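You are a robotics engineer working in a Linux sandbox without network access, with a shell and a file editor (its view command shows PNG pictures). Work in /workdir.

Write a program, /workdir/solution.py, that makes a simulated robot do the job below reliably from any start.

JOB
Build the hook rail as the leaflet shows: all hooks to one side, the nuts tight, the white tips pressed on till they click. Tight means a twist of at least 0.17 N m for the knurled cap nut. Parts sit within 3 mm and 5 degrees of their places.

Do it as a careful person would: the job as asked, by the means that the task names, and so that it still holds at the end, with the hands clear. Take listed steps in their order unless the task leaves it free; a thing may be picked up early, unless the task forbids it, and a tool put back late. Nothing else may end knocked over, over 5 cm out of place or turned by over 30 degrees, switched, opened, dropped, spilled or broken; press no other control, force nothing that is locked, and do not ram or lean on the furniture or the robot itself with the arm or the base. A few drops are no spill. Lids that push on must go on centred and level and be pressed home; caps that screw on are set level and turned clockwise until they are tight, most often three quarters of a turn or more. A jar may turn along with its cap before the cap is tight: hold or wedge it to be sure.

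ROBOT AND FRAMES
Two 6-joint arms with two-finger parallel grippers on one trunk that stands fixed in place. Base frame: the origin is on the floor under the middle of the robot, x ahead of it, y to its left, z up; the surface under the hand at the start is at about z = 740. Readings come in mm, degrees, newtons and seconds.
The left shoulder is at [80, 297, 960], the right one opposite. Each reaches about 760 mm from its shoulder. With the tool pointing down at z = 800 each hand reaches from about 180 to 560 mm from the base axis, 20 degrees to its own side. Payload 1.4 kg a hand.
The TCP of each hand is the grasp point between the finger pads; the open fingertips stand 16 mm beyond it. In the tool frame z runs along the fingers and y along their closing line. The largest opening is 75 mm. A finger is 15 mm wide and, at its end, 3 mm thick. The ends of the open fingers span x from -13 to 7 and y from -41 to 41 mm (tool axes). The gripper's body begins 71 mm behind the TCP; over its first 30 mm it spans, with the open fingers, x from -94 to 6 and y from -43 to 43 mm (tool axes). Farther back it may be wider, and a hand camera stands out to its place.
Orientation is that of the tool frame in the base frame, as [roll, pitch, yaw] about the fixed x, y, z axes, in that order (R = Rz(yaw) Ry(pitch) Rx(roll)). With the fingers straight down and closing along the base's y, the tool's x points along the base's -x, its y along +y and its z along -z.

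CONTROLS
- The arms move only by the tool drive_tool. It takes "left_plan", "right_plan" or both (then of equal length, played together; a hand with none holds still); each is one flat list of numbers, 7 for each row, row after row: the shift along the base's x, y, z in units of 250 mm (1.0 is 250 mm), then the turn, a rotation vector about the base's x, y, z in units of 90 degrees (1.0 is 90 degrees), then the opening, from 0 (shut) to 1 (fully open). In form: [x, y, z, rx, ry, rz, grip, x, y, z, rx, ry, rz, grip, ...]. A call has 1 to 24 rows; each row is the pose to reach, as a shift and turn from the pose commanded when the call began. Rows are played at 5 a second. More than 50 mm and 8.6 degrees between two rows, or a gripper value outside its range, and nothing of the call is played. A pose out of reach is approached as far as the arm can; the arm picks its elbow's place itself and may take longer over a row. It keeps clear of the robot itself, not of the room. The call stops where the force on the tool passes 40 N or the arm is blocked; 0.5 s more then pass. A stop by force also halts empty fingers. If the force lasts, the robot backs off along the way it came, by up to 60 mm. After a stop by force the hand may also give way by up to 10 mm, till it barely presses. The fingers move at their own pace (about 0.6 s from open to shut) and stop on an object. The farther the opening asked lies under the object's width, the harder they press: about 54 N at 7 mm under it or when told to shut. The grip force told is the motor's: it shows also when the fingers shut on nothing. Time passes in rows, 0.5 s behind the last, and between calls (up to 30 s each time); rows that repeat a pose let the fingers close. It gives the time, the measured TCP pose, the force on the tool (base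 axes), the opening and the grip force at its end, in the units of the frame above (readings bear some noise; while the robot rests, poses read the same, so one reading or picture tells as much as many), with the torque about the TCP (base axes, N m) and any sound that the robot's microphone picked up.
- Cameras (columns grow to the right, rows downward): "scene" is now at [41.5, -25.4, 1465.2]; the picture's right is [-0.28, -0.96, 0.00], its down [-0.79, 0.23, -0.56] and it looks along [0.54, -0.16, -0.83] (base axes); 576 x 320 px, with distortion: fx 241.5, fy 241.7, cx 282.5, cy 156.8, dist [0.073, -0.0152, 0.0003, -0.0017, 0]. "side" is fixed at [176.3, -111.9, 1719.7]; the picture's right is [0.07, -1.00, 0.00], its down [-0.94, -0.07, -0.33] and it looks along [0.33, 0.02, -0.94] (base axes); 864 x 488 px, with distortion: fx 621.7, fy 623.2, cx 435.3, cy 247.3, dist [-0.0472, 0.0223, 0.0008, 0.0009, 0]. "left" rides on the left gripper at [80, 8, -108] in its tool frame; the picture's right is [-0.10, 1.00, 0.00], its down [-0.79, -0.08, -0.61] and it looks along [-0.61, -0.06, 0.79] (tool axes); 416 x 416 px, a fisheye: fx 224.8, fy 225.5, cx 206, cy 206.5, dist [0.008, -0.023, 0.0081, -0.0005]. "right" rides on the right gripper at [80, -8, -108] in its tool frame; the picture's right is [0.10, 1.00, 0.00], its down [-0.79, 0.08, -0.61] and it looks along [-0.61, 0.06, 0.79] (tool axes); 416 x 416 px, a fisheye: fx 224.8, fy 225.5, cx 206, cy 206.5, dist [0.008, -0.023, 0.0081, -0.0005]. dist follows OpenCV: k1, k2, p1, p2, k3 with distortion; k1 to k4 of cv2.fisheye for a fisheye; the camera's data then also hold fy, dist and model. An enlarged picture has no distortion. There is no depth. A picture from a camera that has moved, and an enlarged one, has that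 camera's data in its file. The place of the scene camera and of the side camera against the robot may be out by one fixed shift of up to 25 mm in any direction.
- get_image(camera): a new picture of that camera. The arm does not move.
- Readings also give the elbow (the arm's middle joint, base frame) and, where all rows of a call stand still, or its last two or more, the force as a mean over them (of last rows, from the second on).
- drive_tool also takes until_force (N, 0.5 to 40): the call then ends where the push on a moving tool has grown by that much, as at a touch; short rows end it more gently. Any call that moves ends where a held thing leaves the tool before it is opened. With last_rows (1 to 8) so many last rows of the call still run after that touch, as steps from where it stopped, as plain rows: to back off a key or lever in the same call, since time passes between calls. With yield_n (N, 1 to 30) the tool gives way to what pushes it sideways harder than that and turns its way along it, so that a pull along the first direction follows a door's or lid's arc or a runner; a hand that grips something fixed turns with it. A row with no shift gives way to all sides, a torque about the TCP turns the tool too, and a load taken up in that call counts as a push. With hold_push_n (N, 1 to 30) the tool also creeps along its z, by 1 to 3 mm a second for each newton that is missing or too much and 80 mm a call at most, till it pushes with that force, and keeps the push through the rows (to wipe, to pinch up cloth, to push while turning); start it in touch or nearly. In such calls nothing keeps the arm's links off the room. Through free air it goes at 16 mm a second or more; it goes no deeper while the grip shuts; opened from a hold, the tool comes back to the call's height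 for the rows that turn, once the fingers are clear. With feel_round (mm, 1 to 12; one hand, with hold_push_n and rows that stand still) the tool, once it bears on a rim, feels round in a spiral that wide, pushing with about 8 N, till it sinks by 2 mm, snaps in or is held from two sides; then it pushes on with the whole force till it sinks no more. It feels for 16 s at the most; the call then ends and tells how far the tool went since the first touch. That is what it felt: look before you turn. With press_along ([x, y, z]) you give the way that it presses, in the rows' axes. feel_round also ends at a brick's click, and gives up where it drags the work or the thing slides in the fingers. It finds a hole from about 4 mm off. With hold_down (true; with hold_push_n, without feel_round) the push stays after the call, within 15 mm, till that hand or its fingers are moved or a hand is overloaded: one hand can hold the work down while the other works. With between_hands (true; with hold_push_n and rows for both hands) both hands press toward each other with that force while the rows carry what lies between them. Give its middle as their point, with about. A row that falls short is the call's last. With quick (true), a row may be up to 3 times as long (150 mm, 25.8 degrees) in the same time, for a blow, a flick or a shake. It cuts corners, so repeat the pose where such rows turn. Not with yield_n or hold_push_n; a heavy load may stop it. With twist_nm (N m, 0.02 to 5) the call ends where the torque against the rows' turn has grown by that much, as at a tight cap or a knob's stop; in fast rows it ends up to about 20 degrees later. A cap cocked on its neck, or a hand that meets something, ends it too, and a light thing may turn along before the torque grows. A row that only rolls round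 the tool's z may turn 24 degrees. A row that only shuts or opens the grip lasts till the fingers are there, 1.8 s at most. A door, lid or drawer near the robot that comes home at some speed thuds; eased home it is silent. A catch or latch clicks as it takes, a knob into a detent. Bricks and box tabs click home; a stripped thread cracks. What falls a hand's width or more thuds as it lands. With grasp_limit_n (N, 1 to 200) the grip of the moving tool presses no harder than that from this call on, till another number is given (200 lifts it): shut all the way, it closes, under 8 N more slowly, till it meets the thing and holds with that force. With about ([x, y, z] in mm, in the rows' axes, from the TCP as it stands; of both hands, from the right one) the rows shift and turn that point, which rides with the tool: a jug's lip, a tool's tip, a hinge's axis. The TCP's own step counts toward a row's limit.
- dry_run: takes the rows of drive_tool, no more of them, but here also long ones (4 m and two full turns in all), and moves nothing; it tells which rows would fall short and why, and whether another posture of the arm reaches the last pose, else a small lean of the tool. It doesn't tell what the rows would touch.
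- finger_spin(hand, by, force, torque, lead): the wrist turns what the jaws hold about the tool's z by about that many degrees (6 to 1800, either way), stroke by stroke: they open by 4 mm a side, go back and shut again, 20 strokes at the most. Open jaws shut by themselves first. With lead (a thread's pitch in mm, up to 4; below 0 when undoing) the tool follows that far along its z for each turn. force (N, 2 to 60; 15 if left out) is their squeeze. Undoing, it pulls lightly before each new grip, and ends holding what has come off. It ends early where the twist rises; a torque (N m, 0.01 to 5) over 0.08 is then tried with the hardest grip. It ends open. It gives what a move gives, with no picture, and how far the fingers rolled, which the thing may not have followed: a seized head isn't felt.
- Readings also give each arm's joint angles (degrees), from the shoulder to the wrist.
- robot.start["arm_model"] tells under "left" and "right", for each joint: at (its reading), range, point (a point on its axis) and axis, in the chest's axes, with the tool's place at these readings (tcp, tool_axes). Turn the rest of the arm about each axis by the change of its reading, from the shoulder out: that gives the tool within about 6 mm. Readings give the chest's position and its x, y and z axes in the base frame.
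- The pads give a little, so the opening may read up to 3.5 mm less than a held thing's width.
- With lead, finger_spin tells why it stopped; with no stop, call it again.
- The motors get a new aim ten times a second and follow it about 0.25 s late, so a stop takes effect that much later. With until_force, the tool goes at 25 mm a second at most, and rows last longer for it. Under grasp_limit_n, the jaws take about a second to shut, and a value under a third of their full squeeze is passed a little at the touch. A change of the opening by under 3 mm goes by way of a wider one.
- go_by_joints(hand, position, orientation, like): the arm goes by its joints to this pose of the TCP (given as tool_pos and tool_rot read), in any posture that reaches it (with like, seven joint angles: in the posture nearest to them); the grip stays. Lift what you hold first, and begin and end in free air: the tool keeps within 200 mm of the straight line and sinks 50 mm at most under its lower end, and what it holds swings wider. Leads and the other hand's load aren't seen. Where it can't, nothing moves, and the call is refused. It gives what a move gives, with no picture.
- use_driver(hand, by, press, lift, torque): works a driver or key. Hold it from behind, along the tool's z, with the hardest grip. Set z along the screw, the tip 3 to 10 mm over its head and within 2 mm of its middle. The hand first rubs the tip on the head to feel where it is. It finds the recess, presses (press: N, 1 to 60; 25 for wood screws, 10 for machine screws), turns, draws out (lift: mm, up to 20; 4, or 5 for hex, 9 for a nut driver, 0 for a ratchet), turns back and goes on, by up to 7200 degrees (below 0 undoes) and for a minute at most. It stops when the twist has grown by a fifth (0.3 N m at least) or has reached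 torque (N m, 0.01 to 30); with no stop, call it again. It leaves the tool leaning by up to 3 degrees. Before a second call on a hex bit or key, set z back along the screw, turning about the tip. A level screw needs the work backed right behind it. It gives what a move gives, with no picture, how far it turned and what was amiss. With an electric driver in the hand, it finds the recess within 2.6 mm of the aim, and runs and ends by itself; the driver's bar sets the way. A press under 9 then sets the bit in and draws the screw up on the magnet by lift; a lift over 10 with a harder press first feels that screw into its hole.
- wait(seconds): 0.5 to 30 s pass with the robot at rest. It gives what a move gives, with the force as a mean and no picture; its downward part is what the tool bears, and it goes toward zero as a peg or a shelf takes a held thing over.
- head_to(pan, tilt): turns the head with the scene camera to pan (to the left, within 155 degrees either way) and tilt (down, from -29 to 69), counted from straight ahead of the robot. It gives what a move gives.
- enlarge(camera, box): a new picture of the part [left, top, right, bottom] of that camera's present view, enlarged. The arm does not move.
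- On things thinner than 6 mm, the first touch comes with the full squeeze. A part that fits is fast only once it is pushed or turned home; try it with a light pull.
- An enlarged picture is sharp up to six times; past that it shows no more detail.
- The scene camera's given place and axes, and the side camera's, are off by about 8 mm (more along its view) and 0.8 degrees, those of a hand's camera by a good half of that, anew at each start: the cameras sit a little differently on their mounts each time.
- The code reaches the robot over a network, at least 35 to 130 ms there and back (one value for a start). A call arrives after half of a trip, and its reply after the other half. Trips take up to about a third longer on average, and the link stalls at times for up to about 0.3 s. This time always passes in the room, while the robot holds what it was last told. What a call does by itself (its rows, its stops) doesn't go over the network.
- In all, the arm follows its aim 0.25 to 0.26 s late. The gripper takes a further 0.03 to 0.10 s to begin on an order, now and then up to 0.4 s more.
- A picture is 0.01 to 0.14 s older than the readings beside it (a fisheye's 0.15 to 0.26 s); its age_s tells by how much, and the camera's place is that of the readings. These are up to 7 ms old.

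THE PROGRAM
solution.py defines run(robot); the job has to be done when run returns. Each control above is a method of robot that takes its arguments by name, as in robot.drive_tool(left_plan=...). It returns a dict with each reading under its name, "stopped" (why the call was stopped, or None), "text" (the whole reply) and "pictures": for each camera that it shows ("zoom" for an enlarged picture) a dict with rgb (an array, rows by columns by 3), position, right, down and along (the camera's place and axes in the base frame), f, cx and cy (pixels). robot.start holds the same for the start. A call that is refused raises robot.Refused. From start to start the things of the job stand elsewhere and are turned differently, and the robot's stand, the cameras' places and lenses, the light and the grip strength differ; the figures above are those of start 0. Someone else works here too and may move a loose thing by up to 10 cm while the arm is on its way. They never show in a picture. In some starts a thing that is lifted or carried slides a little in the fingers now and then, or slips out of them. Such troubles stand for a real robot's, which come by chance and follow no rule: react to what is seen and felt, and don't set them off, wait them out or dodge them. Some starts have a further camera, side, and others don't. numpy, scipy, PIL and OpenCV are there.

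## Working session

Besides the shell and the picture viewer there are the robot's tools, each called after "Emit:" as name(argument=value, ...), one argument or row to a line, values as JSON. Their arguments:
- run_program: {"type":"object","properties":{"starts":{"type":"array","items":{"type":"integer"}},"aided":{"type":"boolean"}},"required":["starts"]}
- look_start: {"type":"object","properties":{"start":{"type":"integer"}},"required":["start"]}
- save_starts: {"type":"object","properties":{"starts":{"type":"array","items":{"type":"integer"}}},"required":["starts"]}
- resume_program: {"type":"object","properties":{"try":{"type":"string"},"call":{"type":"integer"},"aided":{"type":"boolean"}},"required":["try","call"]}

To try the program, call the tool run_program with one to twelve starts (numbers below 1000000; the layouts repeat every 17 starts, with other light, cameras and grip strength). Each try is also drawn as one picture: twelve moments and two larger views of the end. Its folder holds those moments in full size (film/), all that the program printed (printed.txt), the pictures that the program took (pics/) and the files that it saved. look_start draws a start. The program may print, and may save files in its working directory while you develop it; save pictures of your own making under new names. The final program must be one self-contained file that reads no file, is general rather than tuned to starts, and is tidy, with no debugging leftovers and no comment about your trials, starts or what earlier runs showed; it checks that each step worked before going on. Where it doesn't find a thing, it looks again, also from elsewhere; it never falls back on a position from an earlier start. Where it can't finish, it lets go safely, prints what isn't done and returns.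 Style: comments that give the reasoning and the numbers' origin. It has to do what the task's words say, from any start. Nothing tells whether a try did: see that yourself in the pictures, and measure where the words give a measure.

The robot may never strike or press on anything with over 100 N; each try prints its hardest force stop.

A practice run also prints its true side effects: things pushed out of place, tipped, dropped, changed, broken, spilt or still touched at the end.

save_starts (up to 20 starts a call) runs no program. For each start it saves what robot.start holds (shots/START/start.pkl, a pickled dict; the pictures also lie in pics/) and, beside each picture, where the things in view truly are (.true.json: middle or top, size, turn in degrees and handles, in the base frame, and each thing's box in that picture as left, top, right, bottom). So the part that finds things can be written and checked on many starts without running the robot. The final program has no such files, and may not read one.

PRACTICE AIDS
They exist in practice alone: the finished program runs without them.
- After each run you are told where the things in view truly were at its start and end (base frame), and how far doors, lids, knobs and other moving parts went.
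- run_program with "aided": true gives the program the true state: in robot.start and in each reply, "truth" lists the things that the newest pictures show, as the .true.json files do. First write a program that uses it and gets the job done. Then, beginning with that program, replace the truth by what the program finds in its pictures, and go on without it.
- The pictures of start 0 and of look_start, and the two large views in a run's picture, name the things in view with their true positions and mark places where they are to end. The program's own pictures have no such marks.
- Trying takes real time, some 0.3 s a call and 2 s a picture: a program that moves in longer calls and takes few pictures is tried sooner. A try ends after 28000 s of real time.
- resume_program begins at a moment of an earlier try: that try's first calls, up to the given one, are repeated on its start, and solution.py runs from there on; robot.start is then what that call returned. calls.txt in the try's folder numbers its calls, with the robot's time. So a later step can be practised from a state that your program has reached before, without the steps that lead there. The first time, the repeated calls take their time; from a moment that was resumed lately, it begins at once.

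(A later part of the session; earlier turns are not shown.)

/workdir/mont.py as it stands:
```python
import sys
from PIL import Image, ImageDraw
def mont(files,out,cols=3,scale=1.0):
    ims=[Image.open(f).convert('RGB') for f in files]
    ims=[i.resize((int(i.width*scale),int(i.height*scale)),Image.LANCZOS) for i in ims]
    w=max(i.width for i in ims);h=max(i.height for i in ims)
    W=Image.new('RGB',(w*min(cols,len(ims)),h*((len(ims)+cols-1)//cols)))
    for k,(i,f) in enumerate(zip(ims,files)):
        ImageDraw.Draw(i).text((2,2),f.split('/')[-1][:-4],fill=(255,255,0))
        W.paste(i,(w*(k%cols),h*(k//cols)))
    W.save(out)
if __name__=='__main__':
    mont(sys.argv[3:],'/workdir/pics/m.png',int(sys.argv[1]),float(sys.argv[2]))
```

Emit:
run_program(
  starts=[0,1,2,4,5,6,7,10,11,13,14,16],
  aided=true,
)

```text
start 0: the program ran to its end; ended at 49 s after 43 calls; force stops 0; side effects: none; picture: runs/007_start0/film.png
truly, at the start (base frame, mm): wall plate middle [487.0, -138.0, 768.0], turned -90.0 degrees; face bar middle [575.0, -70.0, 757.0], turned -81.0 degrees; rail spacer middle [523.0, 303.0, 748.0], turned -119.0 degrees; rail hook middle [403.0, -452.0, 760.0], turned -122.0 degrees; rail spacer middle [493.0, 129.0, 748.0], turned 161.0 degrees; rail hook middle [586.0, -410.0, 760.0], turned -82.0 degrees; rail spacer middle [556.0, 154.0, 748.0], turned 39.0 degrees; rail hook middle [341.0, -45.0, 760.0], turned -179.0 degrees; rail spacer middle [620.0, 281.0, 748.0], turned 179.0 degrees; rail hook middle [467.0, -377.0, 760.0], turned 100.0 degrees; knurled cap nut middle [711.0, 160.0, 751.0], turned 44.0 degrees; hook tip middle [293.0, -337.0, 748.0], turned 42.0 degrees; knurled cap nut middle [448.0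, 168.0, 751.0], turned 7.0 degrees; hook tip middle [377.0, -276.0, 748.0], turned -166.0 degrees; knurled cap nut middle [443.0, 219.0, 751.0], turned 146.0 degrees; hook tip middle [276.0, 68.0, 748.0], turned -169.0 degrees
truly, at the end (base frame, mm): wall plate middle [487.0, -138.0, 768.0], turned -90.0 degrees; face bar middle [575.0, -70.0, 757.0], turned -81.0 degrees; rail spacer middle [523.0, 303.0, 748.0], turned -119.0 degrees; rail hook middle [403.0, -452.0, 760.0], turned -122.0 degrees; rail spacer middle [493.0, 129.0, 748.0], turned 161.0 degrees; rail hook middle [586.0, -410.0, 760.0], turned -82.0 degrees; rail spacer middle [556.0, 154.0, 748.0], turned 39.0 degrees; rail hook middle [341.0, -45.0, 760.0], turned -179.0 degrees; rail spacer middle [620.0, 281.0, 748.0], turned 179.0 degrees; rail hook middle [467.0, -377.0, 760.0], turned 100.0 degrees; knurled cap nut middle [711.0, 160.0, 751.0], turned 44.0 degrees; hook tip middle [293.0, -337.0, 748.0], turned 42.0 degrees; knurled cap nut middle [448.0, 168.0, 751.0], turned 7.0 degrees; hook tip middle [377.0, -276.0, 748.0], turned -166.0 degrees; knurled cap nut middle [443.0, 219.0, 751.0], turned 146.0 degrees; hook tip middle [276.0, 68.0, 748.0], turned -169.0 degrees

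start 1: the program ran to its end; ended at 55 s after 47 calls; force stops 0; side effects: none; picture: runs/007_start1/film.png
truly, at the start (base frame, mm): wall plate middle [407.0, -201.0, 768.0], turned -89.0 degrees; face bar middle [483.0, -127.0, 757.0], turned -89.0 degrees; rail spacer middle [433.0, 20.0, 748.0], turned -17.0 degrees; rail hook middle [242.0, -442.0, 760.0], turned 63.0 degrees; rail spacer middle [548.0, -53.0, 748.0], turned -172.0 degrees; rail hook middle [492.0, -555.0, 760.0], turned -179.0 degrees; rail spacer middle [303.0, 52.0, 748.0], turned -90.0 degrees; rail hook middle [408.0, -443.0, 760.0], turned 168.0 degrees; rail spacer middle [470.0, 80.0, 748.0], turned 111.0 degrees; rail hook middle [239.0, -350.0, 760.0], turned -34.0 degrees; knurled cap nut middle [241.0, -71.0, 751.0], turned 38.0 degrees; hook tip middle [295.0, -113.0, 748.0], turned -74.0 degrees; knurled cap nut middle [600.0, 71.0, 751.0], turned -148.0 degrees; hook tip middle [190.0, -32.0, 748.0], turned -166.0 degrees; knurled cap nut middle [380.0, 220.0, 751.0], turned 11.0 degrees; hook tip middle [221.0, -525.0, 748.0], turned -110.0 degrees
truly, at the end (base frame, mm): wall plate middle [407.0, -201.0, 768.0], turned -89.0 degrees; face bar middle [483.0, -127.0, 757.0], turned -89.0 degrees; rail spacer middle [433.0, 20.0, 748.0], turned -17.0 degrees; rail hook middle [242.0, -442.0, 760.0], turned 63.0 degrees; rail spacer middle [548.0, -53.0, 748.0], turned -172.0 degrees; rail hook middle [492.0, -555.0, 760.0], turned -179.0 degrees; rail spacer middle [303.0, 52.0, 748.0], turned -90.0 degrees; rail hook middle [408.0, -443.0, 760.0], turned 168.0 degrees; rail spacer middle [470.0, 80.0, 748.0], turned 111.0 degrees; rail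 hook middle [239.0, -350.0, 760.0], turned -34.0 degrees; knurled cap nut middle [241.0, -71.0, 751.0], turned 38.0 degrees; hook tip middle [295.0, -113.0, 748.0], turned -74.0 degrees; knurled cap nut middle [600.0, 71.0, 751.0], turned -148.0 degrees; hook tip middle [190.0, -32.0, 748.0], turned -166.0 degrees; knurled cap nut middle [380.0, 220.0, 751.0], turned 11.0 degrees; hook tip middle [221.0, -525.0, 748.0], turned -110.0 degrees

start 2: the program ran to its end; ended at 51 s after 44 calls; force stops 0; side effects: none; picture: runs/007_start2/film.png
truly, at the start (base frame, mm): wall plate middle [489.0, -133.0, 768.0], turned -85.0 degrees; face bar middle [580.0, -100.0, 757.0], turned -90.0 degrees; rail spacer middle [453.0, 232.0, 748.0], turned -14.0 degrees; rail hook middle [308.0, -235.0, 760.0], turned 92.0 degrees; rail spacer middle [415.0, 129.0, 748.0], turned -157.0 degrees; rail hook middle [604.0, -423.0, 760.0], turned -107.0 degrees; rail spacer middle [435.0, 181.0, 748.0], turned -90.0 degrees; rail hook middle [482.0, -371.0, 760.0], turned -39.0 degrees; rail spacer middle [634.0, 271.0, 748.0], turned 0.0 degrees; rail hook middle [344.0, -447.0, 760.0], turned -62.0 degrees; knurled cap nut middle [670.0, 86.0, 751.0], turned -3.0 degrees; hook tip middle [416.0, -113.0, 748.0], turned -19.0 degrees; knurled cap nut middle [390.0, -19.0, 751.0], turned 114.0 degrees; hook tip middle [281.0, -275.0, 748.0], turned 13.0 degrees; knurled cap nut middle [364.0, -179.0, 751.0], turned 126.0 degrees; hook tip middle [383.0, -75.0, 748.0], turned 69.0 degrees
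truly, at the end (base frame, mm): wall plate middle [489.0, -133.0, 768.0], turned -85.0 degrees; face bar middle [580.0, -100.0, 757.0], turned -90.0 degrees; rail spacer middle [453.0, 232.0, 748.0], turned -14.0 degrees; rail hook middle [308.0, -235.0, 760.0], turned 92.0 degrees; rail spacer middle [415.0, 129.0, 748.0], turned -157.0 degrees; rail hook middle [604.0, -423.0, 760.0], turned -107.0 degrees; rail spacer middle [435.0, 181.0, 748.0], turned -90.0 degrees; rail hook middle [482.0, -371.0, 760.0], turned -39.0 degrees; rail spacer middle [634.0, 271.0, 748.0], turned 0.0 degrees; rail hook middle [344.0, -447.0, 760.0], turned -62.0 degrees; knurled cap nut middle [670.0, 86.0, 751.0], turned -3.0 degrees; hook tip middle [416.0, -113.0, 748.0], turned -19.0 degrees; knurled cap nut middle [390.0, -19.0, 751.0], turned 114.0 degrees; hook tip middle [281.0, -275.0, 748.0], turned 13.0 degrees; knurled cap nut middle [364.0, -179.0, 751.0], turned 126.0 degrees; hook tip middle [383.0, -75.0, 748.0], turned 69.0 degrees

start 4: the program ran to its end; ended at 54 s after 47 calls; force stops 0; side effects: none; picture: runs/007_start4/film.png
truly, at the start (base frame, mm): wall plate middle [448.0, -292.0, 768.0], turned -90.0 degrees; face bar middle [530.0, -145.0, 757.0], turned -94.0 degrees; rail spacer middle [254.0, -267.0, 748.0], turned 160.0 degrees; rail hook middle [602.0, -367.0, 760.0], turned -179.0 degrees; rail spacer middle [344.0, -136.0, 748.0], turned 138.0 degrees; rail hook middle [331.0, -268.0, 760.0], turned -139.0 degrees; rail spacer middle [393.0, -44.0, 748.0], turned -138.0 degrees; rail hook middle [354.0, -541.0, 760.0], turned 20.0 degrees; rail spacer middle [350.0, -30.0, 748.0], turned 106.0 degrees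; rail hook middle [334.0, -333.0, 760.0], turned 90.0 degrees; knurled cap nut middle [496.0, 86.0, 751.0], turned 95.0 degrees; hook tip middle [601.0, -51.0, 748.0], turned -91.0 degrees; knurled cap nut middle [454.0, 28.0, 751.0], turned 10.0 degrees; hook tip middle [375.0, -203.0, 748.0], turned 30.0 degrees; knurled cap nut middle [522.0, 135.0, 751.0], turned 103.0 degrees; hook tip middle [405.0, 87.0, 748.0], turned 27.0 degrees
truly, at the end (base frame, mm): wall plate middle [448.0, -292.0, 768.0], turned -90.0 degrees; face bar middle [530.0, -145.0, 757.0], turned -94.0 degrees; rail spacer middle [254.0, -267.0, 748.0], turned 160.0 degrees; rail hook middle [602.0, -367.0, 760.0], turned -179.0 degrees; rail spacer middle [344.0, -136.0, 748.0], turned 138.0 degrees; rail hook middle [331.0, -268.0, 760.0], turned -139.0 degrees; rail spacer middle [393.0, -44.0, 748.0], turned -138.0 degrees; rail hook middle [354.0, -541.0, 760.0], turned 20.0 degrees; rail spacer middle [350.0, -30.0, 748.0], turned 106.0 degrees; rail hook middle [334.0, -333.0, 760.0], turned 90.0 degrees; knurled cap nut middle [496.0, 86.0, 751.0], turned 95.0 degrees; hook tip middle [601.0, -51.0, 748.0], turned -91.0 degrees; knurled cap nut middle [454.0, 28.0, 751.0], turned 10.0 degrees; hook tip middle [375.0, -203.0, 748.0], turned 30.0 degrees; knurled cap nut middle [522.0, 135.0, 751.0], turned 103.0 degrees; hook tip middle [405.0, 87.0, 748.0], turned 27.0 degrees

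start 5: the program ran to its end; ended at 53 s after 47 calls; force stops 0; side effects: none; picture: runs/007_start5/film.png
truly, at the start (base frame, mm): wall plate middle [468.0, -179.0, 768.0], turned -91.0 degrees; face bar middle [577.0, -179.0, 757.0], turned -98.0 degrees; rail spacer middle [393.0, -75.0, 748.0], turned 10.0 degrees; rail hook middle [684.0, -532.0, 760.0], turned 35.0 degrees; rail spacer middle [355.0, 79.0, 748.0], turned -61.0 degrees; rail hook middle [423.0, -537.0, 760.0], turned 84.0 degrees; rail spacer middle [287.0, 39.0, 748.0], turned -44.0 degrees; rail hook middle [350.0, -251.0, 760.0], turned 101.0 degrees; rail spacer middle [468.0, 73.0, 748.0], turned 94.0 degrees; rail hook middle [471.0, -461.0, 760.0], turned 92.0 degrees; knurled cap nut middle [291.0, 174.0, 751.0], turned -41.0 degrees; hook tip middle [571.0, 49.0, 748.0], turned -149.0 degrees; knurled cap nut middle [346.0, -13.0, 751.0], turned 38.0 degrees; hook tip middle [378.0, -398.0, 748.0], turned 31.0 degrees; knurled cap nut middle [302.0, -87.0, 751.0], turned 150.0 degrees; hook tip middle [633.0, 111.0, 748.0], turned 141.0 degrees
truly, at the end (base frame, mm): wall plate middle [468.0, -179.0, 768.0], turned -91.0 degrees; face bar middle [577.0, -179.0, 757.0], turned -98.0 degrees; rail spacer middle [393.0, -75.0, 748.0], turned 10.0 degrees; rail hook middle [684.0, -532.0, 760.0], turned 35.0 degrees; rail spacer middle [355.0, 79.0, 748.0], turned -61.0 degrees; rail hook middle [423.0, -537.0, 760.0], turned 84.0 degrees; rail spacer middle [287.0, 39.0, 748.0], turned -44.0 degrees; rail hook middle [350.0, -251.0, 760.0], turned 101.0 degrees; rail spacer middle [468.0, 73.0, 748.0], turned 94.0 degrees; rail hook middle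 [471.0, -461.0, 760.0], turned 92.0 degrees; knurled cap nut middle [291.0, 174.0, 751.0], turned -41.0 degrees; hook tip middle [571.0, 49.0, 748.0], turned -149.0 degrees; knurled cap nut middle [346.0, -13.0, 751.0], turned 38.0 degrees; hook tip middle [378.0, -398.0, 748.0], turned 31.0 degrees; knurled cap nut middle [302.0, -87.0, 751.0], turned 150.0 degrees; hook tip middle [633.0, 111.0, 748.0], turned 141.0 degrees

start 6: the program ran to its end; ended at 54 s after 48 calls; force stops 0; side effects: none; picture: runs/007_start6/film.png
truly, at the start (base frame, mm): wall plate middle [378.0, -151.0, 768.0], turned -86.0 degrees; face bar middle [479.0, -123.0, 757.0], turned -89.0 degrees; rail spacer middle [343.0, 198.0, 748.0], turned -132.0 degrees; rail hook middle [435.0, -437.0, 760.0], turned -25.0 degrees; rail spacer middle [236.0, -114.0, 748.0], turned 135.0 degrees; rail hook middle [266.0, -366.0, 760.0], turned -94.0 degrees; rail spacer middle [459.0, 133.0, 748.0], turned -31.0 degrees; rail hook middle [541.0, -300.0, 760.0], turned -19.0 degrees; rail spacer middle [548.0, -124.0, 748.0], turned -79.0 degrees; rail hook middle [265.0, -496.0, 760.0], turned 70.0 degrees; knurled cap nut middle [240.0, -64.0, 751.0], turned -73.0 degrees; hook tip middle [257.0, -408.0, 748.0], turned 27.0 degrees; knurled cap nut middle [284.0, -183.0, 751.0], turned -150.0 degrees; hook tip middle [219.0, 9.0, 748.0], turned 129.0 degrees; knurled cap nut middle [344.0, 75.0, 751.0], turned -67.0 degrees; hook tip middle [403.0, 102.0, 748.0], turned 90.0 degrees
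truly, at the end (base frame, mm): wall plate middle [378.0, -151.0, 768.0], turned -86.0 degrees; face bar middle [479.0, -123.0, 757.0], turned -89.0 degrees; rail spacer middle [343.0, 198.0, 748.0], turned -132.0 degrees; rail hook middle [435.0, -437.0, 760.0], turned -25.0 degrees; rail spacer middle [236.0, -114.0, 748.0], turned 135.0 degrees; rail hook middle [266.0, -366.0, 760.0], turned -94.0 degrees; rail spacer middle [459.0, 133.0, 748.0], turned -31.0 degrees; rail hook middle [541.0, -300.0, 760.0], turned -19.0 degrees; rail spacer middle [548.0, -124.0, 748.0], turned -79.0 degrees; rail hook middle [265.0, -496.0, 760.0], turned 70.0 degrees; knurled cap nut middle [240.0, -64.0, 751.0], turned -73.0 degrees; hook tip middle [257.0, -408.0, 748.0], turned 27.0 degrees; knurled cap nut middle [284.0, -183.0, 751.0], turned -150.0 degrees; hook tip middle [219.0, 9.0, 748.0], turned 129.0 degrees; knurled cap nut middle [344.0, 75.0, 751.0], turned -67.0 degrees; hook tip middle [403.0, 102.0, 748.0], turned 90.0 degrees

start 7: the program ran to its end; ended at 52 s after 47 calls; force stops 0; side effects: none; picture: runs/007_start7/film.png
truly, at the start (base frame, mm): wall plate middle [439.0, -187.0, 768.0], turned -91.0 degrees; face bar middle [552.0, -133.0, 757.0], turned -98.0 degrees; rail spacer middle [285.0, 80.0, 748.0], turned -88.0 degrees; rail hook middle [316.0, -360.0, 760.0], turned -102.0 degrees; rail spacer middle [410.0, 49.0, 748.0], turned 75.0 degrees; rail hook middle [602.0, -395.0, 760.0], turned -178.0 degrees; rail spacer middle [324.0, -95.0, 748.0], turned 61.0 degrees; rail hook middle [538.0, -461.0, 760.0], turned 177.0 degrees; rail spacer middle [453.0, 137.0, 748.0], turned 60.0 degrees; rail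 hook middle [428.0, -456.0, 760.0], turned 26.0 degrees; knurled cap nut middle [503.0, 139.0, 751.0], turned 61.0 degrees; hook tip middle [376.0, 201.0, 748.0], turned -30.0 degrees; knurled cap nut middle [417.0, 194.0, 751.0], turned -112.0 degrees; hook tip middle [282.0, -179.0, 748.0], turned -48.0 degrees; knurled cap nut middle [337.0, -174.0, 751.0], turned 161.0 degrees; hook tip middle [310.0, -265.0, 748.0], turned 158.0 degrees
truly, at the end (base frame, mm): wall plate middle [439.0, -187.0, 768.0], turned -91.0 degrees; face bar middle [552.0, -133.0, 757.0], turned -98.0 degrees; rail spacer middle [285.0, 80.0, 748.0], turned -88.0 degrees; rail hook middle [316.0, -360.0, 760.0], turned -102.0 degrees; rail spacer middle [410.0, 49.0, 748.0], turned 75.0 degrees; rail hook middle [602.0, -395.0, 760.0], turned -178.0 degrees; rail spacer middle [324.0, -95.0, 748.0], turned 61.0 degrees; rail hook middle [538.0, -461.0, 760.0], turned 177.0 degrees; rail spacer middle [453.0, 137.0, 748.0], turned 60.0 degrees; rail hook middle [428.0, -456.0, 760.0], turned 26.0 degrees; knurled cap nut middle [503.0, 139.0, 751.0], turned 61.0 degrees; hook tip middle [376.0, 201.0, 748.0], turned -30.0 degrees; knurled cap nut middle [417.0, 194.0, 751.0], turned -112.0 degrees; hook tip middle [282.0, -179.0, 748.0], turned -48.0 degrees; knurled cap nut middle [337.0, -174.0, 751.0], turned 161.0 degrees; hook tip middle [310.0, -265.0, 748.0], turned 158.0 degrees

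start 10: the program ran to its end; ended at 56 s after 47 calls; force stops 0; side effects: none; picture: runs/007_start10/film.png
truly, at the start (base frame, mm): wall plate middle [387.0, -180.0, 768.0], turned -92.0 degrees; face bar middle [475.0, -157.0, 757.0], turned -92.0 degrees; rail spacer middle [299.0, -156.0, 748.0], turned -25.0 degrees; rail hook middle [305.0, -296.0, 760.0], turned 18.0 degrees; rail spacer middle [451.0, 57.0, 748.0], turned 91.0 degrees; rail hook middle [400.0, -445.0, 760.0], turned -155.0 degrees; rail spacer middle [261.0, -77.0, 748.0], turned -14.0 degrees; rail hook middle [474.0, -405.0, 760.0], turned 30.0 degrees; rail spacer middle [361.0, 175.0, 748.0], turned -159.0 degrees; rail hook middle [289.0, -514.0, 760.0], turned -7.0 degrees; knurled cap nut middle [520.0, 220.0, 751.0], turned 173.0 degrees; hook tip middle [175.0, -245.0, 748.0], turned 93.0 degrees; knurled cap nut middle [258.0, 46.0, 751.0], turned 4.0 degrees; hook tip middle [314.0, -104.0, 748.0], turned 53.0 degrees; knurled cap nut middle [256.0, -3.0, 751.0], turned 135.0 degrees; hook tip middle [330.0, 121.0, 748.0], turned -171.0 degrees
truly, at the end (base frame, mm): wall plate middle [387.0, -180.0, 768.0], turned -92.0 degrees; face bar middle [475.0, -157.0, 757.0], turned -92.0 degrees; rail spacer middle [299.0, -156.0, 748.0], turned -25.0 degrees; rail hook middle [305.0, -296.0, 760.0], turned 18.0 degrees; rail spacer middle [451.0, 57.0, 748.0], turned 91.0 degrees; rail hook middle [400.0, -445.0, 760.0], turned -155.0 degrees; rail spacer middle [261.0, -77.0, 748.0], turned -14.0 degrees; rail hook middle [474.0, -405.0, 760.0], turned 30.0 degrees; rail spacer middle [361.0, 175.0, 748.0], turned -159.0 degrees; rail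 hook middle [289.0, -514.0, 760.0], turned -7.0 degrees; knurled cap nut middle [520.0, 220.0, 751.0], turned 173.0 degrees; hook tip middle [175.0, -245.0, 748.0], turned 93.0 degrees; knurled cap nut middle [258.0, 46.0, 751.0], turned 4.0 degrees; hook tip middle [314.0, -104.0, 748.0], turned 53.0 degrees; knurled cap nut middle [256.0, -3.0, 751.0], turned 135.0 degrees; hook tip middle [330.0, 121.0, 748.0], turned -171.0 degrees

start 11: the program ran to its end; ended at 55 s after 47 calls; force stops 0; side effects: none; picture: runs/007_start11/film.png
truly, at the start (base frame, mm): wall plate middle [478.0, -206.0, 768.0], turned -85.0 degrees; face bar middle [596.0, -344.0, 757.0], turned -86.0 degrees; rail spacer middle [502.0, 39.0, 748.0], turned 81.0 degrees; rail hook middle [337.0, -361.0, 760.0], turned -131.0 degrees; rail spacer middle [335.0, 18.0, 748.0], turned 99.0 degrees; rail hook middle [415.0, -573.0, 760.0], turned -147.0 degrees; rail spacer middle [598.0, -78.0, 748.0], turned -176.0 degrees; rail hook middle [683.0, -593.0, 760.0], turned -154.0 degrees; rail spacer middle [591.0, -8.0, 748.0], turned 179.0 degrees; rail hook middle [346.0, -449.0, 760.0], turned 89.0 degrees; knurled cap nut middle [347.0, -215.0, 751.0], turned 135.0 degrees; hook tip middle [402.0, -116.0, 748.0], turned -57.0 degrees; knurled cap nut middle [333.0, -72.0, 751.0], turned -157.0 degrees; hook tip middle [284.0, -212.0, 748.0], turned 96.0 degrees; knurled cap nut middle [363.0, 137.0, 751.0], turned 88.0 degrees; hook tip middle [501.0, -425.0, 748.0], turned 177.0 degrees
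truly, at the end (base frame, mm): wall plate middle [478.0, -206.0, 768.0], turned -85.0 degrees; face bar middle [596.0, -344.0, 757.0], turned -86.0 degrees; rail spacer middle [502.0, 39.0, 748.0], turned 81.0 degrees; rail hook middle [337.0, -361.0, 760.0], turned -131.0 degrees; rail spacer middle [335.0, 18.0, 748.0], turned 99.0 degrees; rail hook middle [415.0, -573.0, 760.0], turned -147.0 degrees; rail spacer middle [598.0, -78.0, 748.0], turned -176.0 degrees; rail hook middle [683.0, -593.0, 760.0], turned -154.0 degrees; rail spacer middle [591.0, -8.0, 748.0], turned 179.0 degrees; rail hook middle [346.0, -449.0, 760.0], turned 89.0 degrees; knurled cap nut middle [347.0, -215.0, 751.0], turned 135.0 degrees; hook tip middle [402.0, -116.0, 748.0], turned -57.0 degrees; knurled cap nut middle [333.0, -72.0, 751.0], turned -157.0 degrees; hook tip middle [284.0, -212.0, 748.0], turned 96.0 degrees; knurled cap nut middle [363.0, 137.0, 751.0], turned 88.0 degrees; hook tip middle [501.0, -425.0, 748.0], turned 177.0 degrees

start 13: the program ran to its end; ended at 53 s after 47 calls; force stops 0; side effects: none; picture: runs/007_start13/film.png
truly, at the start (base frame, mm): wall plate middle [398.0, -111.0, 768.0], turned -80.0 degrees; face bar middle [506.0, -15.0, 757.0], turned -89.0 degrees; rail spacer middle [319.0, 108.0, 748.0], turned 165.0 degrees; rail hook middle [292.0, -358.0, 760.0], turned -164.0 degrees; rail spacer middle [608.0, -38.0, 748.0], turned -86.0 degrees; rail hook middle [391.0, -334.0, 760.0], turned 97.0 degrees; rail spacer middle [572.0, 162.0, 748.0], turned -169.0 degrees; rail hook middle [600.0, -440.0, 760.0], turned 85.0 degrees; rail spacer middle [288.0, 168.0, 748.0], turned 152.0 degrees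; rail hook middle [514.0, -353.0, 760.0], turned 90.0 degrees; knurled cap nut middle [239.0, -37.0, 751.0], turned -106.0 degrees; hook tip middle [275.0, 257.0, 748.0], turned -68.0 degrees; knurled cap nut middle [381.0, 194.0, 751.0], turned -12.0 degrees; hook tip middle [324.0, 224.0, 748.0], turned -143.0 degrees; knurled cap nut middle [367.0, 250.0, 751.0], turned -19.0 degrees; hook tip middle [608.0, -190.0, 748.0], turned -180.0 degrees
truly, at the end (base frame, mm): wall plate middle [398.0, -111.0, 768.0], turned -80.0 degrees; face bar middle [506.0, -15.0, 757.0], turned -89.0 degrees; rail spacer middle [319.0, 108.0, 748.0], turned 165.0 degrees; rail hook middle [292.0, -358.0, 760.0], turned -164.0 degrees; rail spacer middle [608.0, -38.0, 748.0], turned -86.0 degrees; rail hook middle [391.0, -334.0, 760.0], turned 97.0 degrees; rail spacer middle [572.0, 162.0, 748.0], turned -169.0 degrees; rail hook middle [600.0, -440.0, 760.0], turned 85.0 degrees; rail spacer middle [288.0, 168.0, 748.0], turned 152.0 degrees; rail hook middle [514.0, -353.0, 760.0], turned 90.0 degrees; knurled cap nut middle [239.0, -37.0, 751.0], turned -106.0 degrees; hook tip middle [275.0, 257.0, 748.0], turned -68.0 degrees; knurled cap nut middle [381.0, 194.0, 751.0], turned -12.0 degrees; hook tip middle [324.0, 224.0, 748.0], turned -143.0 degrees; knurled cap nut middle [367.0, 250.0, 751.0], turned -19.0 degrees; hook tip middle [608.0, -190.0, 748.0], turned -180.0 degrees

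start 14: the program ran to its end; ended at 54 s after 44 calls; force stops 0; side effects: none; picture: runs/007_start14/film.png
truly, at the start (base frame, mm): wall plate middle [463.0, -57.0, 768.0], turned -102.0 degrees; face bar middle [571.0, -100.0, 757.0], turned -91.0 degrees; rail spacer middle [628.0, -33.0, 748.0], turned 17.0 degrees; rail hook middle [685.0, -364.0, 760.0], turned 8.0 degrees; rail spacer middle [453.0, 155.0, 748.0], turned 111.0 degrees; rail hook middle [450.0, -442.0, 760.0], turned 129.0 degrees; rail spacer middle [282.0, -15.0, 748.0], turned -28.0 degrees; rail hook middle [500.0, -287.0, 760.0], turned -138.0 degrees; rail spacer middle [495.0, 227.0, 748.0], turned -118.0 degrees; rail hook middle [521.0, -535.0, 760.0], turned 120.0 degrees; knurled cap nut middle [541.0, 153.0, 751.0], turned -153.0 degrees; hook tip middle [412.0, -295.0, 748.0], turned 36.0 degrees; knurled cap nut middle [395.0, 144.0, 751.0], turned 90.0 degrees; hook tip middle [328.0, -157.0, 748.0], turned 130.0 degrees; knurled cap nut middle [617.0, 221.0, 751.0], turned -63.0 degrees; hook tip middle [310.0, -254.0, 748.0], turned -49.0 degrees
truly, at the end (base frame, mm): wall plate middle [463.0, -57.0, 768.0], turned -102.0 degrees; face bar middle [571.0, -100.0, 757.0], turned -91.0 degrees; rail spacer middle [628.0, -33.0, 748.0], turned 17.0 degrees; rail hook middle [685.0, -364.0, 760.0], turned 8.0 degrees; rail spacer middle [453.0, 155.0, 748.0], turned 111.0 degrees; rail hook middle [450.0, -442.0, 760.0], turned 129.0 degrees; rail spacer middle [282.0, -15.0, 748.0], turned -28.0 degrees; rail hook middle [500.0, -287.0, 760.0], turned -138.0 degrees; rail spacer middle [495.0, 227.0, 748.0], turned -118.0 degrees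; rail hook middle [521.0, -535.0, 760.0], turned 120.0 degrees; knurled cap nut middle [541.0, 153.0, 751.0], turned -153.0 degrees; hook tip middle [412.0, -295.0, 748.0], turned 36.0 degrees; knurled cap nut middle [395.0, 144.0, 751.0], turned 90.0 degrees; hook tip middle [328.0, -157.0, 748.0], turned 130.0 degrees; knurled cap nut middle [617.0, 221.0, 751.0], turned -63.0 degrees; hook tip middle [310.0, -254.0, 748.0], turned -49.0 degrees

start 16: the program ran to its end; ended at 50 s after 44 calls; force stops 0; side effects: none; picture: runs/007_start16/film.png
truly, at the start (base frame, mm): wall plate middle [522.0, -158.0, 768.0], turned -88.0 degrees; face bar middle [607.0, -175.0, 757.0], turned -85.0 degrees; rail spacer middle [477.0, 238.0, 748.0], turned 174.0 degrees; rail hook middle [352.0, -236.0, 760.0], turned 130.0 degrees; rail spacer middle [341.0, 176.0, 748.0], turned -160.0 degrees; rail hook middle [490.0, -430.0, 760.0], turned 111.0 degrees; rail spacer middle [714.0, 210.0, 748.0], turned -114.0 degrees; rail hook middle [425.0, -212.0, 760.0], turned 172.0 degrees; rail spacer middle [598.0, 28.0, 748.0], turned -152.0 degrees; rail hook middle [675.0, -583.0, 760.0], turned 11.0 degrees; knurled cap nut middle [351.0, 38.0, 751.0], turned -102.0 degrees; hook tip middle [556.0, 144.0, 748.0], turned -169.0 degrees; knurled cap nut middle [410.0, 52.0, 751.0], turned 91.0 degrees; hook tip middle [553.0, -355.0, 748.0], turned -25.0 degrees; knurled cap nut middle [530.0, 210.0, 751.0], turned 89.0 degrees; hook tip middle [359.0, -168.0, 748.0], turned -110.0 degrees
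truly, at the end (base frame, mm): wall plate middle [522.0, -158.0, 768.0], turned -88.0 degrees; face bar middle [607.0, -175.0, 757.0], turned -85.0 degrees; rail spacer middle [477.0, 238.0, 748.0], turned 174.0 degrees; rail hook middle [352.0, -236.0, 760.0], turned 130.0 degrees; rail spacer middle [341.0, 176.0, 748.0], turned -160.0 degrees; rail hook middle [490.0, -430.0, 760.0], turned 111.0 degrees; rail spacer middle [714.0, 210.0, 748.0], turned -114.0 degrees; rail hook middle [425.0, -212.0, 760.0], turned 172.0 degrees; rail spacer middle [598.0, 28.0, 748.0], turned -152.0 degrees; rail hook middle [675.0, -583.0, 760.0], turned 11.0 degrees; knurled cap nut middle [351.0, 38.0, 751.0], turned -102.0 degrees; hook tip middle [556.0, 144.0, 748.0], turned -169.0 degrees; knurled cap nut middle [410.0, 52.0, 751.0], turned 91.0 degrees; hook tip middle [553.0, -355.0, 748.0], turned -25.0 degrees; knurled cap nut middle [530.0, 210.0, 751.0], turned 89.0 degrees; hook tip middle [359.0, -168.0, 748.0], turned -110.0 degrees
```

```bash
cd /workdir; ls -la --time-style=full-iso runs/007*/data.pkl | awk '{print $7,$9}'; df -h . | tail -1; cd runs/007_start1/pics; python3 /workdir/mont.py 3 1 $(ls *zoom.png | head -9)
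```

```text
12:56:02.043937126 runs/007_start0/data.pkl
12:56:45.887939222 runs/007_start1/data.pkl
12:56:30.131938469 runs/007_start10/data.pkl
12:56:28.223938378 runs/007_start11/data.pkl
12:56:04.703937254 runs/007_start13/data.pkl
12:56:50.419939439 runs/007_start14/data.pkl
12:56:45.875939222 runs/007_start16/data.pkl
12:56:23.987938175 runs/007_start2/data.pkl
12:56:08.947937456 runs/007_start4/data.pkl
12:56:07.583937391 runs/007_start5/data.pkl
12:56:49.659939403 runs/007_start6/data.pkl
12:56:25.719938258 runs/007_start7/data.pkl
/dev/vda        252G  1.9G   80G   3% /
```

View /workdir/pics/m.png

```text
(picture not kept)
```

```bash
cd /workdir
python3 - <<'EOF'
import json,glob
for s in range(17):
    j=json.load(open(f'shots/{s}/pics/000_side.json'));print(s,j['position'],end='; ')
EOF
python3 mont.py 2 0.9 shots/1/pics/000_side.png shots/10/pics/000_side.png runs/007_start10/pics/006_zoom.png runs/007_start10/pics/007_zoom.png; cp pics/m.png pics/m1.png; cd runs/007_start10/pics; python3 /workdir/mont.py 5 0.8 $(ls *zoom.png | tail -10)
```

```text
0 [176.3, -111.9, 1719.7]; 1 [224.9, -1015.3, 1067.3]; 2 [-75.0, -845.5, 1077.5]; 3 [513.5, 530.6, 1388.7]; 4 [539.2, 533.4, 1586.9]; 5 [625.5, 512.9, 1479.8]; 6 [11.8, -815.7, 1313.2]; 7 [545.4, 512.1, 1397.2]; 8 [315.3, -810.1, 1332.2]; 9 [111.5, -59.0, 1714.2]; 10 [-96.1, -805.0, 1366.7]; 11 [802.1, 404.8, 1463.7]; 12 [112.4, 446.2, 1688.1]; 13 [16.0, -153.0, 1780.7]; 14 [779.4, 240.3, 1617.2]; 15 [705.9, 344.7, 1611.1]; 16 [194.3, -407.9, 1818.2]; 
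```

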